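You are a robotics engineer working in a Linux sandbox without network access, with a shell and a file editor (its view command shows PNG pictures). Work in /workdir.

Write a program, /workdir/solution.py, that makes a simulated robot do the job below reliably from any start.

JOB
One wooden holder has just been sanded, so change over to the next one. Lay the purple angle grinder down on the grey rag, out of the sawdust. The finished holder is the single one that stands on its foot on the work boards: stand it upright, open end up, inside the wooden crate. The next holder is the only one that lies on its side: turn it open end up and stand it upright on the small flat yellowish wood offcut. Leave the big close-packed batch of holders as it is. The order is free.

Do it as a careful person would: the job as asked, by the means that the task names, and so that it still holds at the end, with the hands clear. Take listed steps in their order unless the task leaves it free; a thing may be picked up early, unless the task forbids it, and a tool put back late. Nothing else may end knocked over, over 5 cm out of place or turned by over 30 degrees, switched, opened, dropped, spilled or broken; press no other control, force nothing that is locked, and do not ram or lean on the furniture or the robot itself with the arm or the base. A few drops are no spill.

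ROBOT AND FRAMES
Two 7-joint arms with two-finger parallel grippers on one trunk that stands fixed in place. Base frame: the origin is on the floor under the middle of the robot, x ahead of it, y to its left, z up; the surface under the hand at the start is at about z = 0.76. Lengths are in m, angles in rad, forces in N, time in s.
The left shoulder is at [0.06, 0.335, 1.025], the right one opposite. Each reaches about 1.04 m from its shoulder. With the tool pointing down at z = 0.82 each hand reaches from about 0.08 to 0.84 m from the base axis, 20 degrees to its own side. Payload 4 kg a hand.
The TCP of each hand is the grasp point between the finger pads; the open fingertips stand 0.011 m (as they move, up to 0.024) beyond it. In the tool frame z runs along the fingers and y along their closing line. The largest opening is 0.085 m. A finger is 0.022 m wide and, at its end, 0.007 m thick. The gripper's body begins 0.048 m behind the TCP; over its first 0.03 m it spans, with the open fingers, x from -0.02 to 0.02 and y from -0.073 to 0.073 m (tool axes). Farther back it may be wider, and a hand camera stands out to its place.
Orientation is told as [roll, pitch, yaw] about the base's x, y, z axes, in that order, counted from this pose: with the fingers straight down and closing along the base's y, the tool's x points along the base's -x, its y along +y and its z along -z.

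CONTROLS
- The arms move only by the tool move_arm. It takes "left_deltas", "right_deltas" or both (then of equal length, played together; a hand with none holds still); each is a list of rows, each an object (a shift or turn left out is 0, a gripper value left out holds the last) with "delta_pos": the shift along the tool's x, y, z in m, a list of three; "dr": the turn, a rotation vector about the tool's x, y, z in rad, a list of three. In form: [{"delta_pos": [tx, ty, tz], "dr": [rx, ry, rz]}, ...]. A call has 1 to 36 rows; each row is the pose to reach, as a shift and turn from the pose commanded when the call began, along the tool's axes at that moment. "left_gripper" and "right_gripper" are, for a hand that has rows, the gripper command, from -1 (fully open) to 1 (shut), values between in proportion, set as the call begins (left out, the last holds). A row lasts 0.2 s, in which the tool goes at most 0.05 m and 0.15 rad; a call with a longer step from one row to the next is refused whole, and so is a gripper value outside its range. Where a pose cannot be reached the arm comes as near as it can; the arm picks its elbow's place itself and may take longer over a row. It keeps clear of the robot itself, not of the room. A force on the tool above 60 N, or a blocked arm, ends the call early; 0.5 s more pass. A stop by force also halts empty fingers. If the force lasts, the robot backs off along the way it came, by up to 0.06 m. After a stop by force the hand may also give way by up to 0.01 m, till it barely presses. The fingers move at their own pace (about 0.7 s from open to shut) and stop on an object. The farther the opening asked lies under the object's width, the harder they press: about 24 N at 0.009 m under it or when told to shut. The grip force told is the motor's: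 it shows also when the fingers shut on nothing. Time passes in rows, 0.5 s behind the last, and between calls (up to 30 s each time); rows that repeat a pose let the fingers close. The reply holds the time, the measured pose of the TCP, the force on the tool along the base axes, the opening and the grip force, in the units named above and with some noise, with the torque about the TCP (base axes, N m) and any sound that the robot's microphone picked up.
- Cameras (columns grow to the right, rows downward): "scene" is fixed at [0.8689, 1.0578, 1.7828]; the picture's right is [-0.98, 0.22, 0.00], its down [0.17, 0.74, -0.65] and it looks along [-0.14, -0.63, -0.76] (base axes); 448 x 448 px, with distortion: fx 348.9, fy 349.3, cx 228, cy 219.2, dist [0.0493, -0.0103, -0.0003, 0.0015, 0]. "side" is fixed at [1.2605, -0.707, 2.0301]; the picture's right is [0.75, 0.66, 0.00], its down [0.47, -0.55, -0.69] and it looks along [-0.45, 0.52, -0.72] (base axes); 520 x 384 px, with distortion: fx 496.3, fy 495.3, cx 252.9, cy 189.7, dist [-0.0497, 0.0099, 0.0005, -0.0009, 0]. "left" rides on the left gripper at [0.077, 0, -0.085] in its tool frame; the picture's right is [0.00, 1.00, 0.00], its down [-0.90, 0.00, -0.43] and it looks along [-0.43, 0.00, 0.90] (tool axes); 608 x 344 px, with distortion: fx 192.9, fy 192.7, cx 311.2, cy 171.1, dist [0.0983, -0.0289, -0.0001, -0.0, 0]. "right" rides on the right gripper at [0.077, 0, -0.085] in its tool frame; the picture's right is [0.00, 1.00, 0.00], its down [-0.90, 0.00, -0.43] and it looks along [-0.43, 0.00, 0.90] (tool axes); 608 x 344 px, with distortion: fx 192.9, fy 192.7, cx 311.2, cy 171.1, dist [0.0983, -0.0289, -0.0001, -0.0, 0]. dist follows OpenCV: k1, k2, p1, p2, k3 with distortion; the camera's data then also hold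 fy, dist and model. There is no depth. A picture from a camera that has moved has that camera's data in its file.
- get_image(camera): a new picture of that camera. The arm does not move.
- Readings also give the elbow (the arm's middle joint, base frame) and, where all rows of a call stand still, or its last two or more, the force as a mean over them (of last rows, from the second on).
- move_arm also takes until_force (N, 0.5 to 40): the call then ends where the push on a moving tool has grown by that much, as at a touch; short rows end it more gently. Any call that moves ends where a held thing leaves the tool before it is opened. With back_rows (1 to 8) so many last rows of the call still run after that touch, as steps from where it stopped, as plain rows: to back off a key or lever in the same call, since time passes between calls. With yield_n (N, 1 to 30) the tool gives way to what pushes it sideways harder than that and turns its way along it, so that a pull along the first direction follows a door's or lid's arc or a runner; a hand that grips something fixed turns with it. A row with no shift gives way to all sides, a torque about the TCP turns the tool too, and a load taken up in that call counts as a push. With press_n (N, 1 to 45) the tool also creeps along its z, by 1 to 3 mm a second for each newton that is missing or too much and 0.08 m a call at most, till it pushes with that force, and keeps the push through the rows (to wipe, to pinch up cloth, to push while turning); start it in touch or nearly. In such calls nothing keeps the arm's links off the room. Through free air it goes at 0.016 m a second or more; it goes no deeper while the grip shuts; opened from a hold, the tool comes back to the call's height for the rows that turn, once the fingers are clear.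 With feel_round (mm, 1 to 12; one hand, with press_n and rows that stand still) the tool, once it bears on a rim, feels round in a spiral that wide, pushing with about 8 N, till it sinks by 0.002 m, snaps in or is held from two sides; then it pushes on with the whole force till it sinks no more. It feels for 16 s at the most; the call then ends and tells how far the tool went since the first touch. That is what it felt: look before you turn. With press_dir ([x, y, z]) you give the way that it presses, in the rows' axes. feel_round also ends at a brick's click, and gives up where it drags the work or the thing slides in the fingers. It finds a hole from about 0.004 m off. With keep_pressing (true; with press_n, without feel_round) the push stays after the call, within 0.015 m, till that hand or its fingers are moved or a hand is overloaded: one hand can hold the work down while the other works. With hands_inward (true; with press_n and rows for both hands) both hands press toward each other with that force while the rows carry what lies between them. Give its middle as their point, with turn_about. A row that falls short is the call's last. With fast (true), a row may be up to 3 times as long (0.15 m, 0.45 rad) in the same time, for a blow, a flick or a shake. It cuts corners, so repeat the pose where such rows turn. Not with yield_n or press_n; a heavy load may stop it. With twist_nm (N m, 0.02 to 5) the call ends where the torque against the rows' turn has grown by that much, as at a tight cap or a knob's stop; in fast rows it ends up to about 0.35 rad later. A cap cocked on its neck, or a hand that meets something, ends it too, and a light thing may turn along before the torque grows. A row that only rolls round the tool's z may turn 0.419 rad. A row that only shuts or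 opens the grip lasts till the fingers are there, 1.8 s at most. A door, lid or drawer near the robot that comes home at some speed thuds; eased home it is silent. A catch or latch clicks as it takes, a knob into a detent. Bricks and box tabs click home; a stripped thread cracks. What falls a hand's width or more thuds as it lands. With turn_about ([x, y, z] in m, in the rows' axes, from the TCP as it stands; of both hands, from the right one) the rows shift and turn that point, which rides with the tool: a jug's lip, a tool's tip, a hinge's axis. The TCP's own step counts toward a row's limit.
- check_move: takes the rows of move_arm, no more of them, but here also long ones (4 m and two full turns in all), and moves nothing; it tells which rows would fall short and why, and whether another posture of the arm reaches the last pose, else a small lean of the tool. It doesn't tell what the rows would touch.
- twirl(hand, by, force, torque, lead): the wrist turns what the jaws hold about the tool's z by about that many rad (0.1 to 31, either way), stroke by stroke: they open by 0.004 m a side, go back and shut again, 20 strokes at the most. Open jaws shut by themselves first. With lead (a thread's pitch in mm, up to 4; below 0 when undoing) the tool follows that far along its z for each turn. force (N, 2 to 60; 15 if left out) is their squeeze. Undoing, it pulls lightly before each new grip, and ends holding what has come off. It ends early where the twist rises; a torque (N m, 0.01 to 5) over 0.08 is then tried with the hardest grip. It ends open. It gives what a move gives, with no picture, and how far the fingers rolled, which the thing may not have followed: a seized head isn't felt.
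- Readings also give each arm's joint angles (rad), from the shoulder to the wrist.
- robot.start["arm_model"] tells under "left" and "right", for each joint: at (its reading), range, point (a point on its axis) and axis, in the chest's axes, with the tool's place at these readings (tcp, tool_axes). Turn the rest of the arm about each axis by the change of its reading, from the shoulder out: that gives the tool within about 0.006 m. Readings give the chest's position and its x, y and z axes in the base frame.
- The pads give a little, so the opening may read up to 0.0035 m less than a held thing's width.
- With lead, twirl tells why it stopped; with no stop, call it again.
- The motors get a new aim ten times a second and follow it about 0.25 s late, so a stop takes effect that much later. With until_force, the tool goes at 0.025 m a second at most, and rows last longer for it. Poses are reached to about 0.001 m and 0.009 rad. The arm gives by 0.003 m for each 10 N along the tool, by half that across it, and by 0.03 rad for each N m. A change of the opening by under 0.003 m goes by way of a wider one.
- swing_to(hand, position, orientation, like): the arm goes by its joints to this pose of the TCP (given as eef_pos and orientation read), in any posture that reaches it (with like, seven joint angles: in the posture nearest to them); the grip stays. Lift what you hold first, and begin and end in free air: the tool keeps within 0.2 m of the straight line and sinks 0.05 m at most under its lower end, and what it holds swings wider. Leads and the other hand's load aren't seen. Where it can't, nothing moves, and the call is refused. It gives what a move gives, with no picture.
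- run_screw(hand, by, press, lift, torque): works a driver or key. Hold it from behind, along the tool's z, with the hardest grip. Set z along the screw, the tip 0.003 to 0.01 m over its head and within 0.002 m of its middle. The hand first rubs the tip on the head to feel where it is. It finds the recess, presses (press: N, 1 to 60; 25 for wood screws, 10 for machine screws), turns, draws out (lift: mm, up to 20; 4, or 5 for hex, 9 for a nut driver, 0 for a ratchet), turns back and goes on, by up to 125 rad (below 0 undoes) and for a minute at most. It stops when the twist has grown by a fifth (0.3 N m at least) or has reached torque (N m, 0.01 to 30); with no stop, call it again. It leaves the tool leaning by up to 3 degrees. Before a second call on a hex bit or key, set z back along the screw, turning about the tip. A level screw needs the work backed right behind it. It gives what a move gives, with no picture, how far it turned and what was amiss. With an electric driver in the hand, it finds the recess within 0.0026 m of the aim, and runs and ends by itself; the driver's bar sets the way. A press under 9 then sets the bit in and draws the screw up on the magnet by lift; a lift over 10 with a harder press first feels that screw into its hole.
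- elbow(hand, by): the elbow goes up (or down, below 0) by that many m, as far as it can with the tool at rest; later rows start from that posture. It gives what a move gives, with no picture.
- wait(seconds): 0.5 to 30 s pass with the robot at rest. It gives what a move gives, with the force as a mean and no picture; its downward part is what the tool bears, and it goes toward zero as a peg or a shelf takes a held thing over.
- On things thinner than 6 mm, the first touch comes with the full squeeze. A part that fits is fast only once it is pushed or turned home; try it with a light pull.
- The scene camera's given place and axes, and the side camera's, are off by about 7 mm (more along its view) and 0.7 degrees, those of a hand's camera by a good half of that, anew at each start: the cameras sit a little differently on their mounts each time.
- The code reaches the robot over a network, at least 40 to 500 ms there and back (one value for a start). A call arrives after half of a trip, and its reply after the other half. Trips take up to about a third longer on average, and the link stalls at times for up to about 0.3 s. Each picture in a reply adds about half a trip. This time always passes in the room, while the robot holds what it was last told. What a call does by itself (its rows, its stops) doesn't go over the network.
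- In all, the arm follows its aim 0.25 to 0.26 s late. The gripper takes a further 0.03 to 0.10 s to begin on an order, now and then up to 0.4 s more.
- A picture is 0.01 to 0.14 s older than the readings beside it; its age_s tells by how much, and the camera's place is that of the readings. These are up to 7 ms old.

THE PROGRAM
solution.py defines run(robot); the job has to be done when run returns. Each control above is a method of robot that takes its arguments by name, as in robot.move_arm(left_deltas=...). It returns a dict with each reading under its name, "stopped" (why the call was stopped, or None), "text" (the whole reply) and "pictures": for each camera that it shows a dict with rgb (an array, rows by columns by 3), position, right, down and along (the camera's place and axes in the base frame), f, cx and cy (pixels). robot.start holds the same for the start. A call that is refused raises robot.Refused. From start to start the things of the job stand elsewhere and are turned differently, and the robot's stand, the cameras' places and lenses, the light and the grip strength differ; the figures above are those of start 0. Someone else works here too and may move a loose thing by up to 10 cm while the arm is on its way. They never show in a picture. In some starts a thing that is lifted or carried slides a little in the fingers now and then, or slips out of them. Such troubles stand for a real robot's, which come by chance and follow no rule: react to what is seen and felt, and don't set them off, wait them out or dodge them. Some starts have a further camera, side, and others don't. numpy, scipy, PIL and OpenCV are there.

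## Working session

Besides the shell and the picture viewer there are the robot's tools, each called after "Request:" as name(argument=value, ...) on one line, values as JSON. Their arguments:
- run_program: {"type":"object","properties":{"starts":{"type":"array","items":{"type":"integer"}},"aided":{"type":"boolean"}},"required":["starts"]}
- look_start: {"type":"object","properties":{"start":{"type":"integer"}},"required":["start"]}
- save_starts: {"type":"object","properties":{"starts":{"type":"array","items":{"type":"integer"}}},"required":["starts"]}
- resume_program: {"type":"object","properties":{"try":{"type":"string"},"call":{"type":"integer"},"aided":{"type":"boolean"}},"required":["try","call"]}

Start 0 reads:
time_s: 0.0
left_eef_pos: [0.4237, 0.4961, 1.0683]
left_orientation: [0.0, 0.0, 0.0]
left_force: [0.7, -0.4, -1.1]
left_ft_torque: [0.0, 0.02, 0.02]
left_width: 0.0849
left_grip_force: 0.0
left_joint angles: [0.002, 0.229, 0.559, 1.553, -0.122, 1.395, -2.576]
left_elbow: [0.1615, 0.3361, 1.4318]
right_eef_pos: [0.3934, -0.4354, 1.1187]
right_orientation: [0.0, 0.0, 0.0]
right_force: [-0.4, 0.4, -0.2]
right_ft_torque: [0.0, 0.01, -0.02]
right_width: 0.0852
right_grip_force: 0.1
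right_joint angles: [0.452, 0.091, 0.855, 1.557, -0.068, 1.524, -2.737]
right_elbow: [0.1028, -0.3194, 1.4427]
chest position: [0.0001, 0.0, 1.0249]
chest axes: [[1.0, -0.0002, 0.0], [0.0002, 1.0, 0.0], [0.0, 0.0, 1.0]]
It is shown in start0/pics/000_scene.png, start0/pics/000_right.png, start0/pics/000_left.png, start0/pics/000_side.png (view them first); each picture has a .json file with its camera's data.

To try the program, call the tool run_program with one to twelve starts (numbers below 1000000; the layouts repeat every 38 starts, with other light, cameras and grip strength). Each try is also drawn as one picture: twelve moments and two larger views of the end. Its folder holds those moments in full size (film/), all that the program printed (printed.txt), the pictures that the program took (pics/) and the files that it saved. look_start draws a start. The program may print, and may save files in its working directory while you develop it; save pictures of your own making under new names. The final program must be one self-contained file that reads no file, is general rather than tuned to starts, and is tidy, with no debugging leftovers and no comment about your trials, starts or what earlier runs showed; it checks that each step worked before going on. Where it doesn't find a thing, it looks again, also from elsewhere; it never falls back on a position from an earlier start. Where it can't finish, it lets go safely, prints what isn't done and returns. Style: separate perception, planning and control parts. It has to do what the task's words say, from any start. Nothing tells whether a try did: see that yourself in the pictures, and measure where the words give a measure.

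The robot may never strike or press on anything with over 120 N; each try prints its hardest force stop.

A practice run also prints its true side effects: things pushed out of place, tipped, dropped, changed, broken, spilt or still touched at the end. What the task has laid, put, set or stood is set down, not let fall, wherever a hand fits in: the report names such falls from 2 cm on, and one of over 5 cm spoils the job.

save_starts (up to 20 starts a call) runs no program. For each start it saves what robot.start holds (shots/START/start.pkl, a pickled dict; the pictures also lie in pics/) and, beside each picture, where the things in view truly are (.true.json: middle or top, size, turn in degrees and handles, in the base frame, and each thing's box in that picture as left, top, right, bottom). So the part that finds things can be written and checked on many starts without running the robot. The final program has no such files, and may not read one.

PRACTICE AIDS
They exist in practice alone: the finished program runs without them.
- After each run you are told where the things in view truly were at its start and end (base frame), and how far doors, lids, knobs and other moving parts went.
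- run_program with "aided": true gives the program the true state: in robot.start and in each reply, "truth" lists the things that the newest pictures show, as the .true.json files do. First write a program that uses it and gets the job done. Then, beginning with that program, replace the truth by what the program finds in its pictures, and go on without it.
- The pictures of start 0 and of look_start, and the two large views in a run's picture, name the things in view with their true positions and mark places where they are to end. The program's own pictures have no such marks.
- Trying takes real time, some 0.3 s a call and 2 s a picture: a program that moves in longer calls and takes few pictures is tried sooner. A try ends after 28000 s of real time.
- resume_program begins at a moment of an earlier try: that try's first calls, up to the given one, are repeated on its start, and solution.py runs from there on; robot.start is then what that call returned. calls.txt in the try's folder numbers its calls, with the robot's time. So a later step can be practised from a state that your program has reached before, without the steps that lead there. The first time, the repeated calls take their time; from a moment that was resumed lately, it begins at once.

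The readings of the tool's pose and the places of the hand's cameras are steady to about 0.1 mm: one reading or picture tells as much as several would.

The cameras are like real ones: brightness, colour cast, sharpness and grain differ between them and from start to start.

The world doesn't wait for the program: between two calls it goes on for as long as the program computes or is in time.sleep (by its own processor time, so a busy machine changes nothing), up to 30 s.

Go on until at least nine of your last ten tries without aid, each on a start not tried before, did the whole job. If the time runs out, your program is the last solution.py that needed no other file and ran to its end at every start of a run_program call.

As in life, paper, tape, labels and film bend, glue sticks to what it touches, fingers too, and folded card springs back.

```bash
cd /workdir; ls -laR . | head -50; cat start0/pics/*.json; nproc; free -g; python3 -c "import cv2, scipy, numpy; print(cv2.__version__, scipy.__version__, numpy.__version__)"; pip list 2>/dev/null
```

```text
.:
total 16
drwxr-xr-x  4 agent agent 4096 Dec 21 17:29 .
drwxr-xr-x 22 root  root  4096 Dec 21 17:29 ..
drwxr-xr-x  2 agent agent 4096 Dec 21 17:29 pics
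drwxr-xr-x  3 agent agent 4096 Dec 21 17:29 start0

./pics:
total 8
drwxr-xr-x 2 agent agent 4096 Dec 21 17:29 .
drwxr-xr-x 4 agent agent 4096 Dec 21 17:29 ..

./start0:
total 12
drwxr-xr-x 3 agent agent 4096 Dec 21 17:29 .
drwxr-xr-x 4 agent agent 4096 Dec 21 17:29 ..
drwxr-xr-x 2 agent agent 4096 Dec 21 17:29 pics

./start0/pics:
total 1288
drwxr-xr-x 2 agent agent   4096 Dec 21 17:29 .
drwxr-xr-x 3 agent agent   4096 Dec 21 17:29 ..
-rw-r--r-- 1 agent agent    272 Jan  1  1970 000_left.json
-rw-r--r-- 1 agent agent 285453 Jan  1  1970 000_left.png
-rw-r--r-- 1 agent agent    273 Jan  1  1970 000_right.json
-rw-r--r-- 1 agent agent 313299 Jan  1  1970 000_right.png
-rw-r--r-- 1 agent agent    276 Jan  1  1970 000_scene.json
-rw-r--r-- 1 agent agent 353303 Jan  1  1970 000_scene.png
-rw-r--r-- 1 agent agent    276 Jan  1  1970 000_side.json
-rw-r--r-- 1 agent agent 335193 Jan  1  1970 000_side.png
{"position": [0.3462, 0.4957, 1.1533], "right": [0.0001, 1.0, 0.0009], "down": [0.9032, -0.0004, 0.4293], "along": [0.4293, 0.0008, -0.9032], "f": 192.9, "cx": 311.2, "cy": 171.1, "fy": 192.7, "dist": [0.0983, -0.0289, -0.0001, -0.0, 0], "model": "radial", "age_s": 0.037}{"position": [0.3167, -0.4348, 1.2032], "right": [-0.0003, 1.0, 0.001], "down": [0.9031, -0.0002, 0.4294], "along": [0.4294, 0.0011, -0.9031], "f": 192.9, "cx": 311.2, "cy": 171.1, "fy": 192.7, "dist": [0.0983, -0.0289, -0.0001, -0.0, 0], "model": "radial", "age_s": 0.043}{"position": [0.8689, 1.0578, 1.7828], "right": [-0.976, 0.2177, 0.0], "down": [0.1661, 0.7445, -0.6466], "along": [-0.1408, -0.6311, -0.7628], "f": 348.9, "cx": 228.0, "cy": 219.2, "fy": 349.3, "dist": [0.0493, -0.0103, -0.0003, 0.0015, 0], "model": "radial", "age_s": 0.052}{"position": [1.2605, -0.707, 2.0301], "right": [0.7547, 0.6561, 0.0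], "down": [0.4745, -0.5457, -0.6907], "along": [-0.4532, 0.5212, -0.7232], "f": 496.3, "cx": 252.9, "cy": 189.7, "fy": 495.3, "dist": [-0.0497, 0.0099, 0.0005, -0.0009, 0], "model": "radial", "age_s": 0.086}2
               total        used        free      shared  buff/cache   available
Mem:               3           0           3           0           0           3
Swap:              0           0           0
4.12.0 1.16.1 2.3.5
```

View /workdir/start0/pics/000_scene.png

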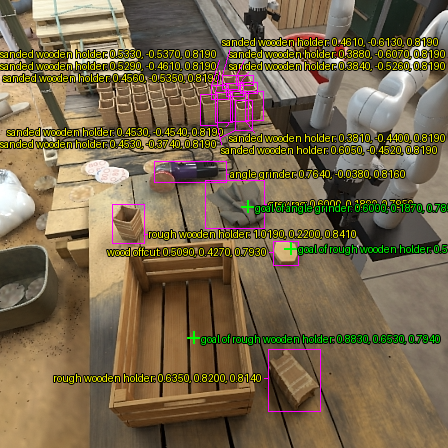

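View /workdir/start0/pics/000_right.png

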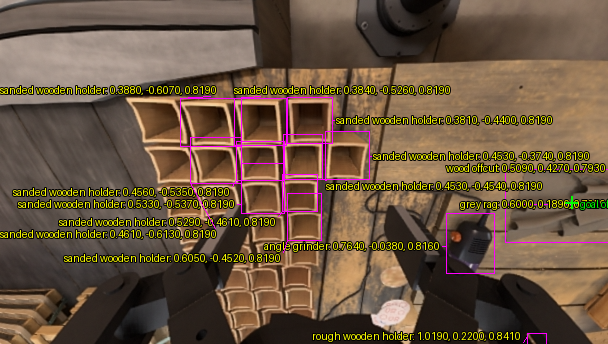

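View /workdir/start0/pics/000_left.png

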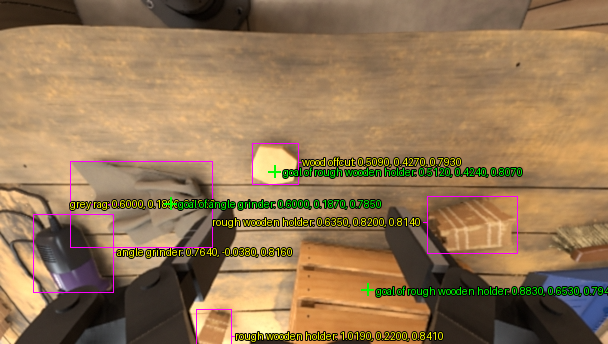

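View /workdir/start0/pics/000_side.png

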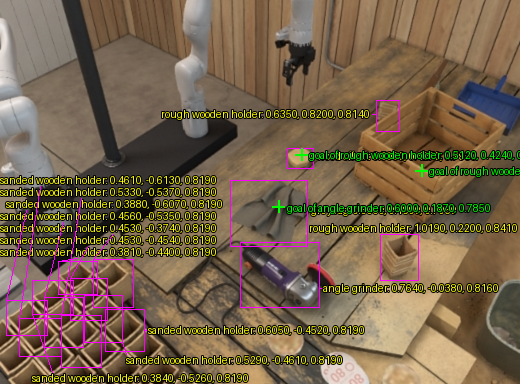

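Request:
save_starts(starts=[0,1,2,3,4,5,6,7,8,9,10,11,12,13,14,15,16,17,18,19])

```text
shots/0: start.pkl, pics/000_scene.true.json, pics/000_right.true.json, pics/000_left.true.json, pics/000_side.true.json
shots/1: start.pkl, pics/000_scene.true.json, pics/000_right.true.json, pics/000_left.true.json, pics/000_side.true.json
shots/2: start.pkl, pics/000_scene.true.json, pics/000_right.true.json, pics/000_left.true.json, pics/000_side.true.json
shots/3: start.pkl, pics/000_scene.true.json, pics/000_right.true.json, pics/000_left.true.json, pics/000_side.true.json
shots/4: start.pkl, pics/000_scene.true.json, pics/000_right.true.json, pics/000_left.true.json, pics/000_side.true.json
shots/5: start.pkl, pics/000_scene.true.json, pics/000_right.true.json, pics/000_left.true.json, pics/000_side.true.json
shots/6: start.pkl, pics/000_scene.true.json, pics/000_right.true.json, pics/000_left.true.json, pics/000_side.true.json
shots/7: start.pkl, pics/000_scene.true.json, pics/000_right.true.json, pics/000_left.true.json, pics/000_side.true.json
shots/8: start.pkl, pics/000_scene.true.json, pics/000_right.true.json, pics/000_left.true.json, pics/000_side.true.json
shots/9: start.pkl, pics/000_scene.true.json, pics/000_right.true.json, pics/000_left.true.json, pics/000_side.true.json
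shots/10: start.pkl, pics/000_scene.true.json, pics/000_right.true.json, pics/000_left.true.json, pics/000_side.true.json
shots/11: start.pkl, pics/000_scene.true.json, pics/000_right.true.json, pics/000_left.true.json, pics/000_side.true.json
shots/12: start.pkl, pics/000_scene.true.json, pics/000_right.true.json, pics/000_left.true.json, pics/000_side.true.json
shots/13: start.pkl, pics/000_scene.true.json, pics/000_right.true.json, pics/000_left.true.json, pics/000_side.true.json
shots/14: start.pkl, pics/000_scene.true.json, pics/000_right.true.json, pics/000_left.true.json, pics/000_side.true.json
shots/15: start.pkl, pics/000_scene.true.json, pics/000_right.true.json, pics/000_left.true.json, pics/000_side.true.json
shots/16: start.pkl, pics/000_scene.true.json, pics/000_right.true.json, pics/000_left.true.json, pics/000_side.true.json
shots/17: start.pkl, pics/000_scene.true.json, pics/000_right.true.json, pics/000_left.true.json, pics/000_side.true.json
shots/18: start.pkl, pics/000_scene.true.json, pics/000_right.true.json, pics/000_left.true.json, pics/000_side.true.json
shots/19: start.pkl, pics/000_scene.true.json, pics/000_right.true.json, pics/000_left.true.json, pics/000_side.true.json
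```

```bash
cd /workdir; ls shots/0 shots/0/pics; cat shots/0/pics/000_scene.true.json; echo; python3 -c "
import pickle
d=pickle.load(open('shots/0/start.pkl','rb'))
for k,v in d.items():
    if k=='pictures':
        for c,p in v.items(): print(c,{a:(b if a!='rgb' else b.shape) for a,b in p.items()})
    else: print(k,repr(v))
"
```

```text
shots/0:
pics
start.pkl

shots/0/pics:
000_left.json
000_left.png
000_left.true.json
000_right.json
000_right.png
000_right.true.json
000_scene.json
000_scene.png
000_scene.true.json
000_side.json
000_side.png
000_side.true.json
{"time_s": 0.0, "things": [{"name": "angle grinder", "centre": [0.764, -0.038, 0.816], "size": [0.291, 0.072, 0.077], "yaw": -4.0, "tilt": 97, "foot_top_z": [0.767, 0.865], "box": [154, 161, 226, 182]}, {"name": "grey rag", "centre": [0.6, 0.189, 0.795], "corners": [[0.725, 0.086, 0.783], [0.636, 0.28, 0.808], [0.539, 0.269, 0.812], [0.511, 0.043, 0.784]], "top_z": 0.827, "box": [205, 180, 264, 228]}, {"name": "rough wooden holder", "centre": [1.019, 0.22, 0.841], "size": [0.07, 0.07, 0.118], "yaw": -29.0, "tilt": 0, "foot_top_z": [0.782, 0.9], "box": [112, 204, 144, 243]}, {"name": "crate", "top": [0.883, 0.653, 0.794], "size": [0.326, 0.274], "yaw": 83.0}, {"name": "rough wooden holder", "centre": [0.635, 0.82, 0.814], "size": [0.07, 0.07, 0.118], "yaw": -160.0, "tilt": 87, "foot_top_z": [0.776, 0.852], "box": [268, 349, 320, 411]}, {"name": "wood offcut", "centre": [0.509, 0.427, 0.793], "size": [0.087, 0.083, 0.022], "yaw": -111.0, "tilt": 0, "foot_top_z": [0.782, 0.804], "box": [273, 241, 298, 265]}, {"name": "sanded wooden holder", "centre": [0.381, -0.44, 0.819], "size": [0.07, 0.07, 0.118], "yaw": -89.0, "tilt": 0, "foot_top_z": [0.76, 0.878], "box": [245, 91, 263, 120]}, {"name": "sanded wooden holder",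 "centre": [0.453, -0.454, 0.819], "size": [0.07, 0.07, 0.118], "yaw": 91.0, "tilt": 0, "foot_top_z": [0.76, 0.878], "box": [230, 91, 248, 121]}, {"name": "sanded wooden holder", "centre": [0.453, -0.374, 0.819], "size": [0.07, 0.07, 0.118], "yaw": 179.0, "tilt": 0, "foot_top_z": [0.76, 0.878], "box": [235, 100, 252, 130]}, {"name": "sanded wooden holder", "centre": [0.384, -0.526, 0.819], "size": [0.07, 0.07, 0.118], "yaw": 0.0, "tilt": 0, "foot_top_z": [0.76, 0.878], "box": [240, 82, 257, 93]}, {"name": "sanded wooden holder", "centre": [0.456, -0.535, 0.819], "size": [0.07, 0.07, 0.118], "yaw": 0.0, "tilt": 0, "foot_top_z": [0.76, 0.878], "box": [226, 83, 243, 96]}, {"name": "sanded wooden holder", "centre": [0.529, -0.461, 0.819], "size": [0.07, 0.07, 0.118], "yaw": -180.0, "tilt": 0, "foot_top_z": [0.76, 0.878], "box": [215, 92, 232, 122]}, {"name": "sanded wooden holder", "centre": [0.388, -0.607, 0.819], "size": [0.07, 0.07, 0.118], "yaw": -90.0, "tilt": 0, "foot_top_z": [0.76, 0.878], "box": [236, 75, 253, 85]}, {"name": "sanded wooden holder", "centre": [0.533, -0.537, 0.819], "size": [0.07, 0.07, 0.118], "yaw": -90.0, "tilt": 0, "foot_top_z": [0.76, 0.878], "box": [211, 85, 228, 99]}, {"name": "sanded wooden holder", "centre": [0.461, -0.613, 0.819], "size": [0.07, 0.07, 0.118], "yaw": -91.0, "tilt": 0, "foot_top_z": [0.76, 0.878], "box": [222, 75, 238, 89]}, {"name": "sanded wooden holder", "centre": [0.605, -0.452, 0.819], "size": [0.07, 0.07, 0.118], "yaw": -90.0, "tilt": 0, "foot_top_z": [0.76, 0.878], "box": [200, 94, 217, 125]}]}
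stopped None
text 'time_s: 0.0\nleft_eef_pos: [0.4237, 0.4961, 1.0683]\nleft_orientation: [0.0, 0.0, 0.0]\nleft_force: [0.7, -0.4, -1.1]\nleft_ft_torque: [0.0, 0.02, 0.02]\nleft_width: 0.0849\nleft_grip_force: 0.0\nleft_joint angles: [0.002, 0.229, 0.559, 1.553, -0.122, 1.395, -2.576]\nleft_elbow: [0.1615, 0.3361, 1.4318]\nright_eef_pos: [0.3934, -0.4354, 1.1187]\nright_orientation: [0.0, 0.0, 0.0]\nright_force: [-0.4, 0.4, -0.2]\nright_ft_torque: [0.0, 0.01, -0.02]\nright_width: 0.0852\nright_grip_force: 0.1\nright_joint angles: [0.452, 0.091, 0.855, 1.557, -0.068, 1.524, -2.737]\nright_elbow: [0.1028, -0.3194, 1.4427]\nchest position: [0.0001, 0.0, 1.0249]\nchest axes: [[1.0, -0.0002, 0.0], [0.0002, 1.0, 0.0], [0.0, 0.0, 1.0]]'
time_s 0.0
left_eef_pos [0.4237, 0.4961, 1.0683]
left_orientation [0.0, 0.0, 0.0]
left_force [0.7, -0.4, -1.1]
left_ft_torque [0.0, 0.02, 0.02]
left_width 0.0849
left_grip_force 0.0
left_joint angles [0.002, 0.229, 0.559, 1.553, -0.122, 1.395, -2.576]
left_elbow [0.1615, 0.3361, 1.4318]
right_eef_pos [0.3934, -0.4354, 1.1187]
right_orientation [0.0, 0.0, 0.0]
right_force [-0.4, 0.4, -0.2]
right_ft_torque [0.0, 0.01, -0.02]
right_width 0.0852
right_grip_force 0.1
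right_joint angles [0.452, 0.091, 0.855, 1.557, -0.068, 1.524, -2.737]
right_elbow [0.1028, -0.3194, 1.4427]
chest position [0.0001, 0.0, 1.0249]
chest axes [[1.0, -0.0002, 0.0], [0.0002, 1.0, 0.0], [0.0, 0.0, 1.0]]
scene {'position': array([0.8689, 1.0578, 1.7828]), 'right': array([-0.976 ,  0.2177,  0.    ]), 'down': array([ 0.1661,  0.7445, -0.6466]), 'along': array([-0.1408, -0.6311, -0.7628]), 'f': 348.9, 'cx': 228.0, 'cy': 219.2, 'fy': 349.3, 'dist': array([ 0.0493, -0.0103, -0.0003,  0.0015,  0.    ]), 'model': 'radial', 'age_s': 0.052, 'rgb': (448, 448, 3)}
right {'position': array([ 0.3167, -0.4348,  1.2032]), 'right': array([-3.e-04,  1.e+00,  1.e-03]), 'down': array([ 9.031e-01, -2.000e-04,  4.294e-01]), 'along': array([ 0.4294,  0.0011, -0.9031]), 'f': 192.9, 'cx': 311.2, 'cy': 171.1, 'fy': 192.7, 'dist': array([ 0.0983, -0.0289, -0.0001, -0.    ,  0.    ]), 'model': 'radial', 'age_s': 0.043, 'rgb': (344, 608, 3)}
left {'position': array([0.3462, 0.4957, 1.1533]), 'right': array([1.e-04, 1.e+00, 9.e-04]), 'down': array([ 9.032e-01, -4.000e-04,  4.293e-01]), 'along': array([ 4.293e-01,  8.000e-04, -9.032e-01]), 'f': 192.9, 'cx': 311.2, 'cy': 171.1, 'fy': 192.7, 'dist': array([ 0.0983, -0.0289, -0.0001, -0.    ,  0.    ]), 'model': 'radial', 'age_s': 0.037, 'rgb': (344, 608, 3)}
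side {'position': array([ 1.2605, -0.707 ,  2.0301]), 'right': array([0.7547, 0.6561, 0.    ]), 'down': array([ 0.4745, -0.5457, -0.6907]), 'along': array([-0.4532,  0.5212, -0.7232]), 'f': 496.3, 'cx': 252.9, 'cy': 189.7, 'fy': 495.3, 'dist': array([-0.0497,  0.0099,  0.0005, -0.0009,  0.    ]), 'model': 'radial', 'age_s': 0.086, 'rgb': (384, 520, 3)}
arm_model {'left': {'at': [0.00192, 0.22881, 0.55763, 1.55369, -0.12235, 1.39417, -2.57593], 'range': [[-3.05433, 3.05433], [-2.19911, 2.19911], [-3.05433, 3.05433], [0.03491, 2.53073], [-3.05433, 3.05433], [-2.04204, 2.04204], [-3.05433, 3.05433]], 'point': [[0.06, 0.33, -0.1284], [0.06, 0.3354, 0.0], [0.1077, 0.3417, 0.2049], [0.1587, 0.3361, 0.409], [0.3352, 0.4407, 0.3716], [0.4234, 0.4964, 0.353], [0.4235, 0.4962, 0.1856]], 'axis': [[0.0, 0.0, -1.0], [0.002, 1.0, 0.0], [0.2268, -0.0005, 0.974], [-0.5138, 0.8495, 0.12], [0.8312, 0.5275, -0.1757], [-0.5359, 0.8443, -0.0001], [0.0, -0.0001, -1.0]], 'slides': [False, False, False, False, False, False, False], 'tcp': [0.4235, 0.4962, 0.0435], 'tool_axes': [[-1.0, 0.0001, 0.0], [0.0001, 1.0, -0.0001], [0.0, -0.0001, -1.0]]}, 'right': {'at': [0.45169, 0.09111, 0.85469, 1.55753, -0.06877, 1.5242, -2.73737], 'range': [[-3.05433, 3.05433], [-2.19911, 2.19911], [-3.05433, 3.05433], [0.03491, 2.53073], [-3.05433, 3.05433], [-2.04204, 2.04204], [-3.05433, 3.05433]], 'point': [[0.06, -0.33, -0.1284], [0.0623, -0.3348, 0.0], [0.0823, -0.3322, 0.2095], [0.102, -0.318, 0.4186], [0.2959, -0.394, 0.4085], [0.3933, -0.4355, 0.4035], [0.3934, -0.4353, 0.2361]], 'axis': [[0.0, 0.0, 1.0], [-0.4365, 0.8997, 0.0], [-0.0818, -0.0397, -0.9959], [0.3894, 0.9185, -0.0686], [-0.9184, 0.3928, 0.0465], [0.3933, 0.9194, 0.0], [-0.0001, 0.0001, 1.0]], 'slides': [False, False, False, False, False, False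, False], 'tcp': [0.3934, -0.4354, 0.094], 'tool_axes': [[-1.0, -0.0001, -0.0001], [-0.0001, 1.0, -0.0001], [0.0001, -0.0001, -1.0]]}}
```

Request:
save_starts(starts=[20,21,22,23,24,25,26,27])

```text
shots/20: start.pkl, pics/000_scene.true.json, pics/000_right.true.json, pics/000_left.true.json, pics/000_side.true.json
shots/21: start.pkl, pics/000_scene.true.json, pics/000_right.true.json, pics/000_left.true.json, pics/000_side.true.json
shots/22: start.pkl, pics/000_scene.true.json, pics/000_right.true.json, pics/000_left.true.json, pics/000_side.true.json
shots/23: start.pkl, pics/000_scene.true.json, pics/000_right.true.json, pics/000_left.true.json, pics/000_side.true.json
shots/24: start.pkl, pics/000_scene.true.json, pics/000_right.true.json, pics/000_left.true.json, pics/000_side.true.json
shots/25: start.pkl, pics/000_scene.true.json, pics/000_right.true.json, pics/000_left.true.json, pics/000_side.true.json
shots/26: start.pkl, pics/000_scene.true.json, pics/000_right.true.json, pics/000_left.true.json, pics/000_side.true.json
shots/27: start.pkl, pics/000_scene.true.json, pics/000_right.true.json, pics/000_left.true.json, pics/000_side.true.json
```

```bash
cd /workdir; mkdir -p dev; cat > dev/summ.py <<'E'
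import json,glob,pickle,os,sys
import numpy as np
def truth(s):
    T={}
    out=[]
    for f in glob.glob(f'shots/{s}/pics/*.true.json'):
        for t in json.load(open(f))['things']:
            k=(t['name'],tuple(t.get('centre',t.get('top'))))
            if k not in T: T[k]=t
    return list(T.values())
if __name__=='__main__':
  for s in sorted(int(x) for x in os.listdir('shots')):
    d=pickle.load(open(f'shots/{s}/start.pkl','rb'))
    print('==',s,list(d['pictures']),d['left_eef_pos'],d['right_eef_pos'],np.round(d['pictures']['scene']['position'],2),d['chest position'])
    for t in sorted(truth(s),key=lambda t:t['name']):
        if t['name'].startswith('sanded'): continue
        print('   ',{k:v for k,v in t.items() if k not in('box',)})
E
python3 dev/summ.py | cut -c1-220 | head -120
```

```text
== 0 ['scene', 'right', 'left', 'side'] [0.4237, 0.4961, 1.0683] [0.3934, -0.4354, 1.1187] [0.87 1.06 1.78] [0.0001, 0.0, 1.0249]
    {'name': 'angle grinder', 'centre': [0.764, -0.038, 0.816], 'size': [0.291, 0.072, 0.077], 'yaw': -4.0, 'tilt': 97, 'foot_top_z': [0.767, 0.865]}
    {'name': 'crate', 'top': [0.883, 0.653, 0.794], 'size': [0.326, 0.274], 'yaw': 83.0}
    {'name': 'grey rag', 'centre': [0.6, 0.189, 0.795], 'corners': [[0.725, 0.086, 0.783], [0.636, 0.28, 0.808], [0.539, 0.269, 0.812], [0.511, 0.043, 0.784]], 'top_z': 0.827}
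    {'name': 'rough wooden holder', 'centre': [1.019, 0.22, 0.841], 'size': [0.07, 0.07, 0.118], 'yaw': -29.0, 'tilt': 0, 'foot_top_z': [0.782, 0.9]}
    {'name': 'rough wooden holder', 'centre': [0.635, 0.82, 0.814], 'size': [0.07, 0.07, 0.118], 'yaw': -160.0, 'tilt': 87, 'foot_top_z': [0.776, 0.852]}
    {'name': 'wood offcut', 'centre': [0.509, 0.427, 0.793], 'size': [0.087, 0.083, 0.022], 'yaw': -111.0, 'tilt': 0, 'foot_top_z': [0.782, 0.804]}
== 1 ['scene', 'right', 'left', 'side'] [0.4114, 0.4939, 1.14] [0.3921, -0.4395, 1.1262] [0.68 1.17 1.68] [-0.0001, -0.0, 1.0247]
    {'name': 'angle grinder', 'centre': [0.764, -0.038, 0.816], 'size': [0.291, 0.072, 0.077], 'yaw': -4.0, 'tilt': 97, 'foot_top_z': [0.767, 0.865]}
    {'name': 'crate', 'top': [0.972, 0.514, 0.794], 'size': [0.326, 0.274], 'yaw': 173.0}
    {'name': 'grey rag', 'centre': [0.6, 0.189, 0.795], 'corners': [[0.725, 0.086, 0.783], [0.636, 0.28, 0.808], [0.539, 0.269, 0.812], [0.511, 0.043, 0.784]], 'top_z': 0.827}
    {'name': 'rough wooden holder', 'centre': [0.98, 0.189, 0.841], 'size': [0.07, 0.07, 0.118], 'yaw': 22.0, 'tilt': 0, 'foot_top_z': [0.782, 0.9]}
    {'name': 'rough wooden holder', 'centre': [0.635, 0.82, 0.814], 'size': [0.07, 0.07, 0.118], 'yaw': -160.0, 'tilt': 87, 'foot_top_z': [0.776, 0.852]}
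    {'name': 'wood offcut', 'centre': [0.453, 0.491, 0.793], 'size': [0.087, 0.083, 0.022], 'yaw': -57.0, 'tilt': 0, 'foot_top_z': [0.782, 0.804]}
== 2 ['scene', 'right', 'left', 'side'] [0.4134, 0.6373, 1.0395] [0.375, 0.0313, 1.0483] [0.78 1.21 1.57] [0.0, 0.0002, 1.0249]
    {'name': 'angle grinder', 'centre': [0.764, -0.038, 0.816], 'size': [0.291, 0.072, 0.077], 'yaw': -4.0, 'tilt': 97, 'foot_top_z': [0.767, 0.865]}
    {'name': 'crate', 'top': [0.97, 0.626, 0.794], 'size': [0.326, 0.274], 'yaw': -115.0}
    {'name': 'grey rag', 'centre': [0.6, 0.189, 0.795], 'corners': [[0.725, 0.086, 0.783], [0.636, 0.28, 0.808], [0.539, 0.269, 0.812], [0.511, 0.043, 0.784]], 'top_z': 0.827}
    {'name': 'rough wooden holder', 'centre': [0.764, 0.227, 0.841], 'size': [0.07, 0.07, 0.118], 'yaw': -122.0, 'tilt': 0, 'foot_top_z': [0.782, 0.9]}
    {'name': 'rough wooden holder', 'centre': [0.635, 0.82, 0.814], 'size': [0.07, 0.07, 0.118], 'yaw': -160.0, 'tilt': 87, 'foot_top_z': [0.776, 0.852]}
    {'name': 'speed dial', 'centre': [0.689, -0.068, 0.807], 'handles': [[0.689, -0.069, 0.807]], 'moves': 'turns', 'axis': [0.07, 0.99, 0.13], 'pivot': [0.689, -0.064, 0.808], 'now': 90.0, 'shut_open': [0.0, 180.0]}
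    {'name': 'wood offcut', 'centre': [0.403, 0.776, 0.793], 'size': [0.087, 0.083, 0.022], 'yaw': -135.0, 'tilt': 0, 'foot_top_z': [0.782, 0.804]}
== 3 ['scene', 'right', 'left', 'side'] [0.3931, 0.4698, 1.1398] [0.3736, 0.0471, 1.0437] [0.66 0.97 1.75] [0.0, 0.0001, 1.0249]
    {'name': 'angle grinder', 'centre': [0.764, -0.038, 0.816], 'size': [0.291, 0.072, 0.077], 'yaw': -4.0, 'tilt': 97, 'foot_top_z': [0.767, 0.865]}
    {'name': 'crate', 'top': [0.812, 0.523, 0.794], 'size': [0.326, 0.274], 'yaw': -163.0}
    {'name': 'grey rag', 'centre': [0.6, 0.189, 0.795], 'corners': [[0.725, 0.086, 0.783], [0.636, 0.28, 0.808], [0.539, 0.269, 0.812], [0.511, 0.043, 0.784]], 'top_z': 0.827}
    {'name': 'rough wooden holder', 'centre': [0.868, 0.124, 0.841], 'size': [0.07, 0.07, 0.118], 'yaw': -29.0, 'tilt': 0, 'foot_top_z': [0.782, 0.9]}
    {'name': 'rough wooden holder', 'centre': [0.635, 0.82, 0.814], 'size': [0.07, 0.07, 0.118], 'yaw': -160.0, 'tilt': 87, 'foot_top_z': [0.776, 0.852]}
    {'name': 'speed dial', 'centre': [0.689, -0.068, 0.807], 'handles': [[0.689, -0.069, 0.807]], 'moves': 'turns', 'axis': [0.07, 0.99, 0.13], 'pivot': [0.689, -0.064, 0.808], 'now': 90.0, 'shut_open': [0.0, 180.0]}
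    {'name': 'wood offcut', 'centre': [0.502, 0.76, 0.793], 'size': [0.087, 0.083, 0.022], 'yaw': -35.0, 'tilt': 0, 'foot_top_z': [0.782, 0.804]}
== 4 ['scene', 'right', 'left', 'side'] [0.3069, 0.4483, 1.1343] [0.5198, -0.4503, 1.0099] [1.19 0.85 1.86] [-0.0001, -0.0, 1.0249]
    {'name': 'angle grinder', 'centre': [0.814, 0.013, 0.816], 'size': [0.291, 0.072, 0.077], 'yaw': -4.0, 'tilt': 97, 'foot_top_z': [0.767, 0.865]}
    {'name': 'crate', 'top': [1.042, 0.579, 0.794], 'size': [0.326, 0.274], 'yaw': 105.0}
    {'name': 'grey rag', 'centre': [0.65, 0.239, 0.795], 'corners': [[0.775, 0.136, 0.783], [0.686, 0.33, 0.808], [0.589, 0.319, 0.812], [0.561, 0.093, 0.784]], 'top_z': 0.827}
    {'name': 'rough wooden holder', 'centre': [0.859, 0.193, 0.841], 'size': [0.07, 0.07, 0.118], 'yaw': -52.0, 'tilt': 0, 'foot_top_z': [0.782, 0.9]}
    {'name': 'rough wooden holder', 'centre': [0.685, 0.87, 0.814], 'size': [0.07, 0.07, 0.118], 'yaw': -160.0, 'tilt': 87, 'foot_top_z': [0.776, 0.852]}
    {'name': 'wood offcut', 'centre': [0.45, 0.657, 0.793], 'size': [0.087, 0.083, 0.022], 'yaw': -62.0, 'tilt': 0, 'foot_top_z': [0.782, 0.804]}
== 5 ['scene', 'right', 'left', 'side'] [0.4423, 0.6108, 1.0559] [0.398, -0.4189, 1.1282] [0.91 1.07 1.65] [-0.0, -0.0001, 1.0247]
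    {'name': 'angle grinder', 'centre': [0.764, -0.037, 0.816], 'size': [0.291, 0.072, 0.077], 'yaw': -4.0, 'tilt': 97, 'foot_top_z': [0.767, 0.865]}
    {'name': 'crate', 'top': [0.664, 0.545, 0.794], 'size': [0.326, 0.274], 'yaw': 176.0}
    {'name': 'grey rag', 'centre': [0.6, 0.189, 0.795], 'corners': [[0.725, 0.086, 0.783], [0.636, 0.28, 0.808], [0.539, 0.269, 0.812], [0.511, 0.043, 0.784]], 'top_z': 0.827}
    {'name': 'rough wooden holder', 'centre': [0.897, 0.29, 0.841], 'size': [0.07, 0.07, 0.118], 'yaw': -140.0, 'tilt': 0, 'foot_top_z': [0.782, 0.9]}
    {'name': 'rough wooden holder', 'centre': [0.635, 0.82, 0.814], 'size': [0.07, 0.07, 0.118], 'yaw': -160.0, 'tilt': 87, 'foot_top_z': [0.776, 0.852]}
    {'name': 'wood offcut', 'centre': [0.375, 0.643, 0.793], 'size': [0.087, 0.083, 0.022], 'yaw': 64.0, 'tilt': 0, 'foot_top_z': [0.782, 0.804]}
    {'name': 'wooden crate', 'centre': [0.664, 0.545, 0.887], 'size': [0.4, 0.3, 0.21], 'yaw': 176.0, 'tilt': 0, 'foot_top_z': [0.782, 0.992], 'handles': [[0.859, 0.531, 0.985], [0.469, 0.559, 0.985]]}
== 6 ['scene', 'right', 'left', 'side'] [0.5161, 0.5758, 1.0386] [0.5108, -0.4805, 1.0988] [ 1.23 -0.39  1.81] [0.0, 0.0001, 1.0249]
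    {'name': 'angle grinder', 'centre': [0.764, -0.037, 0.816], 'size': [0.291, 0.072, 0.077], 'yaw': -4.0, 'tilt': 97, 'foot_top_z': [0.767, 0.865]}
    {'name': 'crate', 'top': [0.944, 0.486, 0.794], 'size': [0.326, 0.274], 'yaw': -126.0}
    {'name': 'grey rag', 'centre': [0.6, 0.189, 0.795], 'corners': [[0.725, 0.086, 0.783], [0.636, 0.28, 0.808], [0.539, 0.269, 0.812], [0.511, 0.043, 0.784]], 'top_z': 0.827}
    {'name': 'rough wooden holder', 'centre': [0.9, 0.118, 0.841], 'size': [0.07, 0.07, 0.118], 'yaw': -168.0, 'tilt': 0, 'foot_top_z': [0.782, 0.9]}
    {'name': 'rough wooden holder', 'centre': [0.635, 0.82, 0.814], 'size': [0.07, 0.07, 0.118], 'yaw': -160.0, 'tilt': 87, 'foot_top_z': [0.776, 0.852]}
    {'name': 'wood offcut', 'centre': [0.466, 0.545, 0.793], 'size': [0.087, 0.083, 0.022], 'yaw': 177.0, 'tilt': 0, 'foot_top_z': [0.782, 0.804]}
== 7 ['scene', 'right', 'left', 'side'] [0.4442, 0.4684, 1.0888] [0.3726, 0.0523, 1.1031] [ 1.07 -0.03  1.77] [0.0001, 0.0002, 1.0248]
    {'name': 'angle grinder', 'centre': [0.764, -0.038, 0.816], 'size': [0.291, 0.072, 0.077], 'yaw': -4.0, 'tilt': 97, 'foot_top_z': [0.767, 0.865]}
    {'name': 'crate', 'top': [0.95, 0.538, 0.794], 'size': [0.326, 0.274], 'yaw': -31.0}
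    {'name': 'grey rag', 'centre': [0.6, 0.189, 0.795], 'corners': [[0.725, 0.086, 0.783], [0.636, 0.28, 0.808], [0.539, 0.269, 0.812], [0.511, 0.043, 0.784]], 'top_z': 0.827}
    {'name': 'rough wooden holder', 'centre': [0.942, 0.142, 0.841], 'size': [0.07, 0.07, 0.118], 'yaw': 29.0, 'tilt': 0, 'foot_top_z': [0.782, 0.9]}
    {'name': 'rough wooden holder', 'centre': [0.635, 0.82, 0.814], 'size': [0.07, 0.07, 0.118], 'yaw': -160.0, 'tilt': 87, 'foot_top_z': [0.776, 0.852]}
    {'name': 'speed dial', 'centre': [0.689, -0.068, 0.807], 'handles': [[0.689, -0.069, 0.807]], 'moves': 'turns', 'axis': [0.07, 0.99, 0.13], 'pivot': [0.689, -0.064, 0.808], 'now': 90.0, 'shut_open': [0.0, 180.0]}
    {'name': 'wood offcut', 'centre': [0.365, 0.488, 0.793], 'size': [0.087, 0.083, 0.022], 'yaw': -120.0, 'tilt': 0, 'foot_top_z': [0.782, 0.804]}
== 8 ['scene', 'right', 'left', 'side'] [0.433, 0.4534, 1.0858] [0.5105, -0.4801, 1.0872] [1.36 0.67 1.83] [-0.0, 0.0, 1.0247]
    {'name': 'angle grinder', 'centre': [0.764, -0.038, 0.816], 'size': [0.291, 0.072, 0.077], 'yaw': -4.0, 'tilt': 97, 'foot_top_z': [0.767, 0.865]}
    {'name': 'crate', 'top': [0.909, 0.545, 0.794], 'size': [0.326, 0.274], 'yaw': 14.0}
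    {'name': 'grey rag', 'centre': [0.6, 0.189, 0.795], 'corners': [[0.725, 0.086, 0.783], [0.636, 0.28, 0.808], [0.539, 0.269, 0.812], [0.511, 0.043, 0.784]], 'top_z': 0.827}
    {'name': 'rough wooden holder', 'centre': [0.853, 0.134, 0.841], 'size': [0.07, 0.07, 0.118], 'yaw': -74.0, 'tilt': 0, 'foot_top_z': [0.782, 0.9]}
    {'name': 'rough wooden holder', 'centre': [0.635, 0.82, 0.814], 'size': [0.07, 0.07, 0.118], 'yaw': -160.0, 'tilt': 87, 'foot_top_z': [0.776, 0.852]}
    {'name': 'wood offcut', 'centre': [0.568, 0.424, 0.793], 'size': [0.087, 0.083, 0.022], 'yaw': 166.0, 'tilt': 0, 'foot_top_z': [0.782, 0.804]}
== 9 ['scene', 'right', 'left', 'side'] [0.5064, 0.4719, 1.0544] [0.3908, -0.4433, 1.1173] [ 1.04 -0.7   1.64] [0.0002, 0.0001, 1.0248]
    {'name': 'angle grinder', 'centre': [0.764, -0.038, 0.816], 'size': [0.291, 0.072, 0.077], 'yaw': -4.0, 'tilt': 97, 'foot_top_z': [0.767, 0.865]}
    {'name': 'crate', 'top': [0.987, 0.458, 0.794], 'size': [0.326, 0.274], 'yaw': 76.0}
    {'name': 'grey rag', 'centre': [0.6, 0.189, 0.795], 'corners': [[0.725, 0.086, 0.783], [0.636, 0.28, 0.808], [0.539, 0.269, 0.812], [0.511, 0.043, 0.784]], 'top_z': 0.827}
    {'name': 'rough wooden holder', 'centre': [0.846, 0.156, 0.841], 'size': [0.07, 0.07, 0.118], 'yaw': 164.0, 'tilt': 0, 'foot_top_z': [0.782, 0.9]}
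    {'name': 'rough wooden holder', 'centre': [0.635, 0.82, 0.814], 'size': [0.07, 0.07, 0.118], 'yaw': -160.0, 'tilt': 87, 'foot_top_z': [0.776, 0.852]}
    {'name': 'wood offcut', 'centre': [0.476, 0.426, 0.793], 'size': [0.087, 0.083, 0.022], 'yaw': 122.0, 'tilt': 0, 'foot_top_z': [0.782, 0.804]}
== 10 ['scene', 'right', 'left', 'side'] [0.4165, 0.5923, 1.062] [0.3739, 0.0423, 1.0431] [1.28 0.66 1.65] [0.0001, 0.0001, 1.0247]
    {'name': 'angle grinder', 'centre': [0.764, -0.038, 0.816], 'size': [0.291, 0.072, 0.077], 'yaw': -4.0, 'tilt': 97, 'foot_top_z': [0.767, 0.865]}
    {'name': 'crate', 'top': [0.738, 0.538, 0.794], 'size': [0.326, 0.274], 'yaw': 9.0}
    {'name': 'grey rag', 'centre': [0.6, 0.189, 0.795], 'corners': [[0.725, 0.086, 0.783], [0.636, 0.28, 0.808], [0.539, 0.269, 0.812], [0.511, 0.043, 0.784]], 'top_z': 0.827}
    {'name': 'rough wooden holder', 'centre': [0.901, 0.179, 0.841], 'size': [0.07, 0.07, 0.118], 'yaw': 112.0, 'tilt': 0, 'foot_top_z': [0.782, 0.9]}
    {'name': 'rough wooden holder', 'centre': [0.635, 0.82, 0.814], 'size': [0.07, 0.07, 0.118], 'yaw': -160.0, 'tilt': 87, 'foot_top_z': [0.776, 0.852]}
    {'name': 'speed dial', 'centre': [0.689, -0.068, 0.807], 'handles': [[0.689, -0.069, 0.807]], 'moves': 'turns', 'axis': [0.07, 0.99, 0.13], 'pivot': [0.689, -0.064, 0.808], 'now': 90.0, 'shut_open': [0.0, 180.0]}
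    {'name': 'wood offcut', 'centre': [0.391, 0.444, 0.793], 'size': [0.087, 0.083, 0.022], 'yaw': -144.0, 'tilt': 0, 'foot_top_z': [0.782, 0.804]}
    {'name': 'wooden crate', 'centre': [0.738, 0.538, 0.887], 'size': [0.4, 0.3, 0.21], 'yaw': 9.0, 'tilt': 0, 'foot_top_z': [0.782, 0.992], 'handles': [[0.545, 0.506, 0.985], [0.931, 0.569, 0.985]]}
== 11 ['scene', 'right', 'left', 'side'] [0.4708, 0.4769, 1.1094] [0.5083, -0.4873, 1.0378] [ 1.06 -0.32  1.88] [-0.0, -0.0001, 1.0248]
    {'name': 'angle grinder', 'centre': [0.764, -0.038, 0.816], 'size': [0.291, 0.072, 0.077], 'yaw': -4.0, 'tilt': 97, 'foot_top_z': [0.767, 0.865]}
    {'name': 'crate', 'top': [0.923, 0.375, 0.794], 'size': [0.326, 0.274], 'yaw': -179.0}
    {'name': 'grey rag', 'centre': [0.6, 0.189, 0.795], 'corners': [[0.725, 0.086, 0.783], [0.636, 0.28, 0.808], [0.539, 0.269, 0.812], [0.511, 0.043, 0.784]], 'top_z': 0.827}
    {'name': 'rough wooden holder', 'centre': [0.854, 0.098, 0.841], 'size': [0.07, 0.07, 0.118], 'yaw': -174.0, 'tilt': 0, 'foot_top_z': [0.782, 0.9]}
    {'name': 'rough wooden holder', 'centre': [0.635, 0.82, 0.814], 'size': [0.07, 0.07, 0.118], 'yaw': -160.0, 'tilt': 87, 'foot_top_z': [0.776, 0.852]}
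    {'name': 'wood offcut', 'centre': [0.336, 0.435, 0.793], 'size': [0.087, 0.083, 0.022], 'yaw': 70.0, 'tilt': 0, 'foot_top_z': [0.782, 0.804]}
== 12 ['scene', 'right', 'left', 'side'] [0.4239, 0.4115, 1.1113] [0.5079, -0.4887, 1.0947] [ 1.51 -0.01  1.71] [-0.0001, 0.0, 1.0249]
    {'name': 'angle grinder', 'centre': [0.764, -0.037, 0.816], 'size': [0.291, 0.072, 0.077], 'yaw': -4.0, 'tilt': 97, 'foot_top_z': [0.767, 0.865]}
    {'name': 'crate', 'top': [0.939, 0.467, 0.794], 'size': [0.326, 0.274], 'yaw': -84.0}
    {'name': 'grey rag', 'centre': [0.6, 0.189, 0.795], 'corners': [[0.725, 0.086, 0.783], [0.636, 0.28, 0.808], [0.539, 0.269, 0.812], [0.511, 0.043, 0.784]], 'top_z': 0.827}
    {'name': 'rough wooden holder', 'centre': [0.843, 0.147, 0.841], 'size': [0.07, 0.07, 0.118], 'yaw': 44.0, 'tilt': 0, 'foot_top_z': [0.782, 0.9]}
    {'name': 'rough wooden holder', 'centre': [0.635, 0.82, 0.814], 'size': [0.07, 0.07, 0.118], 'yaw': -160.0, 'tilt': 87, 'foot_top_z': [0.776, 0.852]}
    {'name': 'wood offcut', 'centre': [0.431, 0.352, 0.793], 'size': [0.087, 0.083, 0.022], 'yaw': -164.0, 'tilt': 0, 'foot_top_z': [0.782, 0.804]}
== 13 ['scene', 'right', 'left', 'side'] [0.4022, 0.4444, 1.1258] [0.3748, 0.0303, 1.0489] [1.45 1.09 1.79] [-0.0001, 0.0001, 1.0246]
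    {'name': 'angle grinder', 'centre': [0.764, -0.038, 0.816], 'size': [0.291, 0.072, 0.077], 'yaw': -4.0, 'tilt': 97, 'foot_top_z': [0.767, 0.865]}
    {'name': 'crate', 'top': [0.96, 0.525, 0.794], 'size': [0.326, 0.274], 'yaw': -6.0}
    {'name': 'grey rag', 'centre': [0.599, 0.19, 0.795], 'corners': [[0.722, 0.089, 0.791], [0.635, 0.282, 0.808], [0.538, 0.27, 0.811], [0.511, 0.043, 0.784]], 'top_z': 0.827}
    {'name': 'rough wooden holder', 'centre': [0.759, 0.107, 0.841], 'size': [0.07, 0.07, 0.118], 'yaw': -108.0, 'tilt': 0, 'foot_top_z': [0.782, 0.9]}
    {'name': 'rough wooden holder', 'centre': [0.635, 0.82, 0.814], 'size': [0.07, 0.07, 0.118], 'yaw': -160.0, 'tilt': 87, 'foot_top_z': [0.776, 0.852]}
    {'name': 'speed dial', 'centre': [0.689, -0.068, 0.807], 'handles': [[0.689, -0.069, 0.807]], 'moves': 'turns', 'axis': [0.07, 0.99, 0.13], 'pivot': [0.689, -0.064, 0.808], 'now': 90.0, 'shut_open': [0.0, 180.0]}
    {'name': 'wood offcut', 'centre': [0.441, 0.706, 0.793], 'size': [0.087, 0.083, 0.022], 'yaw': -83.0, 'tilt': 0, 'foot_top_z': [0.782, 0.804]}
== 14 ['scene', 'right', 'left', 'side'] [0.4157, 0.5705, 1.0898] [0.3973, -0.4211, 1.1269] [1.54 0.14 1.88] [-0.0001, -0.0002, 1.0249]
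    {'name': 'angle grinder', 'centre': [0.764, -0.038, 0.816], 'size': [0.291, 0.072, 0.077], 'yaw': -4.0, 'tilt': 97, 'foot_top_z': [0.767, 0.865]}
    {'name': 'crate', 'top': [0.966, 0.647, 0.794], 'size': [0.326, 0.274], 'yaw': -77.0}
    {'name': 'grey rag', 'centre': [0.6, 0.189, 0.795], 'corners': [[0.725, 0.086, 0.783], [0.636, 0.28, 0.808], [0.539, 0.269, 0.812], [0.511, 0.043, 0.784]], 'top_z': 0.827}
    {'name': 'rough wooden holder', 'centre': [0.807, 0.223, 0.841], 'size': [0.07, 0.07, 0.118], 'yaw': 146.0, 'tilt': 0, 'foot_top_z': [0.782, 0.9]}
    {'name': 'rough wooden holder', 'centre': [0.635, 0.82, 0.814], 'size': [0.07, 0.07, 0.118], 'yaw': -160.0, 'tilt': 87, 'foot_top_z': [0.776, 0.852]}
    {'name': 'wood offcut', 'centre': [0.61, 0.607, 0.793], 'size': [0.087, 0.083, 0.022], 'yaw': -8.0, 'tilt': 0, 'foot_top_z': [0.782, 0.804]}
== 15 ['scene', 'right', 'left', 'side'] [0.387, 0.4932, 1.1084] [0.3896, -0.4469, 1.1161] [1.28 0.09 1.91] [-0.0, -0.0001, 1.0247]
    {'name': 'angle grinder', 'centre': [0.764, -0.038, 0.816], 'size': [0.291, 0.072, 0.077], 'yaw': -4.0, 'tilt': 97, 'foot_top_z': [0.767, 0.865]}
    {'name': 'crate', 'top': [0.925, 0.457, 0.794], 'size': [0.326, 0.274], 'yaw': 102.0}
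    {'name': 'grey rag', 'centre': [0.6, 0.189, 0.795], 'corners': [[0.725, 0.086, 0.783], [0.636, 0.28, 0.808], [0.539, 0.269, 0.812], [0.511, 0.043, 0.784]], 'top_z': 0.827}
    {'name': 'rough wooden holder', 'centre': [0.877, 0.132, 0.841], 'size': [0.07, 0.07, 0.118], 'yaw': 39.0, 'tilt': 0, 'foot_top_z': [0.782, 0.9]}
    {'name': 'rough wooden holder', 'centre': [0.635, 0.82, 0.814], 'size': [0.07, 0.07, 0.118], 'yaw': -160.0, 'tilt': 87, 'foot_top_z': [0.776, 0.852]}
    {'name': 'wood offcut', 'centre': [0.361, 0.374, 0.793], 'size': [0.087, 0.083, 0.022], 'yaw': 131.0, 'tilt': 0, 'foot_top_z': [0.782, 0.804]}
== 16 ['scene', 'right', 'left', 'side'] [0.4538, 0.4326, 1.0552] [0.5124, -0.476, 1.01] [0.43 1.07 1.68] [-0.0, -0.0001, 1.0246]
```

```bash
cd /workdir; cat > dev/summ2.py <<'E'
import sys; sys.path.insert(0,'dev')
from summ import *
for s in sorted(int(x) for x in os.listdir('shots')):
    if len(sys.argv)>1 and s<int(sys.argv[1]): continue
    d=pickle.load(open(f'shots/{s}/start.pkl','rb'))
    o=f"{s:2d} {'S' if 'side' in d['pictures'] else '-'} "
    T=truth(s)
    def g(n,f=lambda t:True):
        for t in T:
            if t['name']==n and f(t):
                c=t.get('centre',t.get('top')); return f"({c[0]:.2f},{c[1]:.2f},{c[2]:.3f}|{t.get('yaw',0):.0f})"
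        return 'none'
    print(o,'G',g('angle grinder'),'R',g('grey rag'),'C',g('crate'),'H',g('rough wooden holder',lambda t:t['tilt']<30),'L',g('rough wooden holder',lambda t:t['tilt']>30),'O',g('wood offcut'))
E
python3 dev/summ2.py 16
python3 - <<'E'
import cv2,numpy as np
ims=[cv2.imread(f'/workdir/shots/{s}/pics/000_scene.png') for s in range(12)]
print([i.shape for i in ims])
ims=[cv2.resize(i,(448,448)) for i in ims]
cv2.imwrite('/workdir/dev/m.png',np.vstack([np.hstack(ims[i*4:i*4+4]) for i in range(3)]))
E
```

```text
16 S  G (0.76,-0.04,0.816|-4) R (0.60,0.19,0.795|0) C (0.99,0.62,0.794|87) H (1.01,0.18,0.841|18) L (0.64,0.82,0.814|-160) O (0.49,0.48,0.793|90)
17 S  G (0.76,-0.04,0.816|-4) R (0.60,0.19,0.795|0) C (0.98,0.58,0.794|-105) H (1.01,0.12,0.841|-107) L (0.64,0.82,0.814|-160) O (0.41,0.64,0.793|-54)
18 S  G (0.76,-0.04,0.816|-4) R (0.60,0.19,0.795|0) C (1.00,0.49,0.794|-81) H (0.99,0.13,0.841|-90) L (0.64,0.82,0.814|-160) O (0.41,0.52,0.793|168)
19 S  G (0.76,-0.04,0.816|-4) R (0.60,0.19,0.795|0) C (0.95,0.50,0.794|50) H (0.98,0.15,0.841|29) L (0.64,0.82,0.814|-160) O (0.59,0.67,0.793|-30)
20 S  G (0.76,-0.04,0.816|-4) R (0.60,0.19,0.795|0) C (0.93,0.70,0.794|4) H (0.90,0.11,0.841|68) L (0.64,0.82,0.814|-160) O (0.55,0.61,0.793|123)
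21 S  G (0.76,-0.04,0.816|-4) R (0.60,0.19,0.795|0) C (0.98,0.55,0.794|-6) H (1.05,0.16,0.841|-113) L (0.64,0.82,0.814|-160) O (0.37,0.66,0.793|-134)
22 S  G (0.81,-0.04,0.816|-4) R (0.65,0.19,0.795|0) C (0.91,0.60,0.794|-92) H (0.93,0.23,0.841|-32) L (0.69,0.82,0.814|-160) O (0.43,0.76,0.793|-27)
23 S  G (0.76,-0.09,0.816|-4) R (0.60,0.14,0.795|0) C (0.95,0.63,0.794|77) H (1.03,0.14,0.841|-131) L (0.64,0.77,0.814|-160) O (0.44,0.59,0.793|4)
24 S  G (0.76,-0.09,0.816|-4) R (0.60,0.14,0.795|0) C (0.97,0.60,0.794|-163) H (0.95,0.22,0.841|42) L (0.64,0.77,0.814|-160) O (0.57,0.59,0.793|74)
25 S  G (0.76,-0.04,0.816|-4) R (0.60,0.19,0.795|0) C (0.91,0.53,0.794|0) H (1.06,0.20,0.841|68) L (0.64,0.82,0.814|-160) O (0.49,0.57,0.793|8)
26 S  G (0.76,-0.04,0.816|-4) R (0.60,0.19,0.795|0) C (0.94,0.55,0.794|-56) H (0.76,0.14,0.841|-35) L (0.64,0.82,0.814|-160) O (0.38,0.68,0.793|154)
27 S  G (0.76,-0.04,0.816|-4) R (0.60,0.19,0.795|0) C (0.98,0.44,0.794|-122) H (0.76,0.10,0.841|-90) L (0.64,0.82,0.814|-160) O (0.46,0.55,0.793|13)
[(448, 448, 3), (448, 448, 3), (448, 448, 3), (448, 448, 3), (448, 448, 3), (448, 448, 3), (448, 448, 3), (448, 448, 3), (448, 448, 3), (448, 448, 3), (448, 448, 3), (448, 448, 3)]
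```

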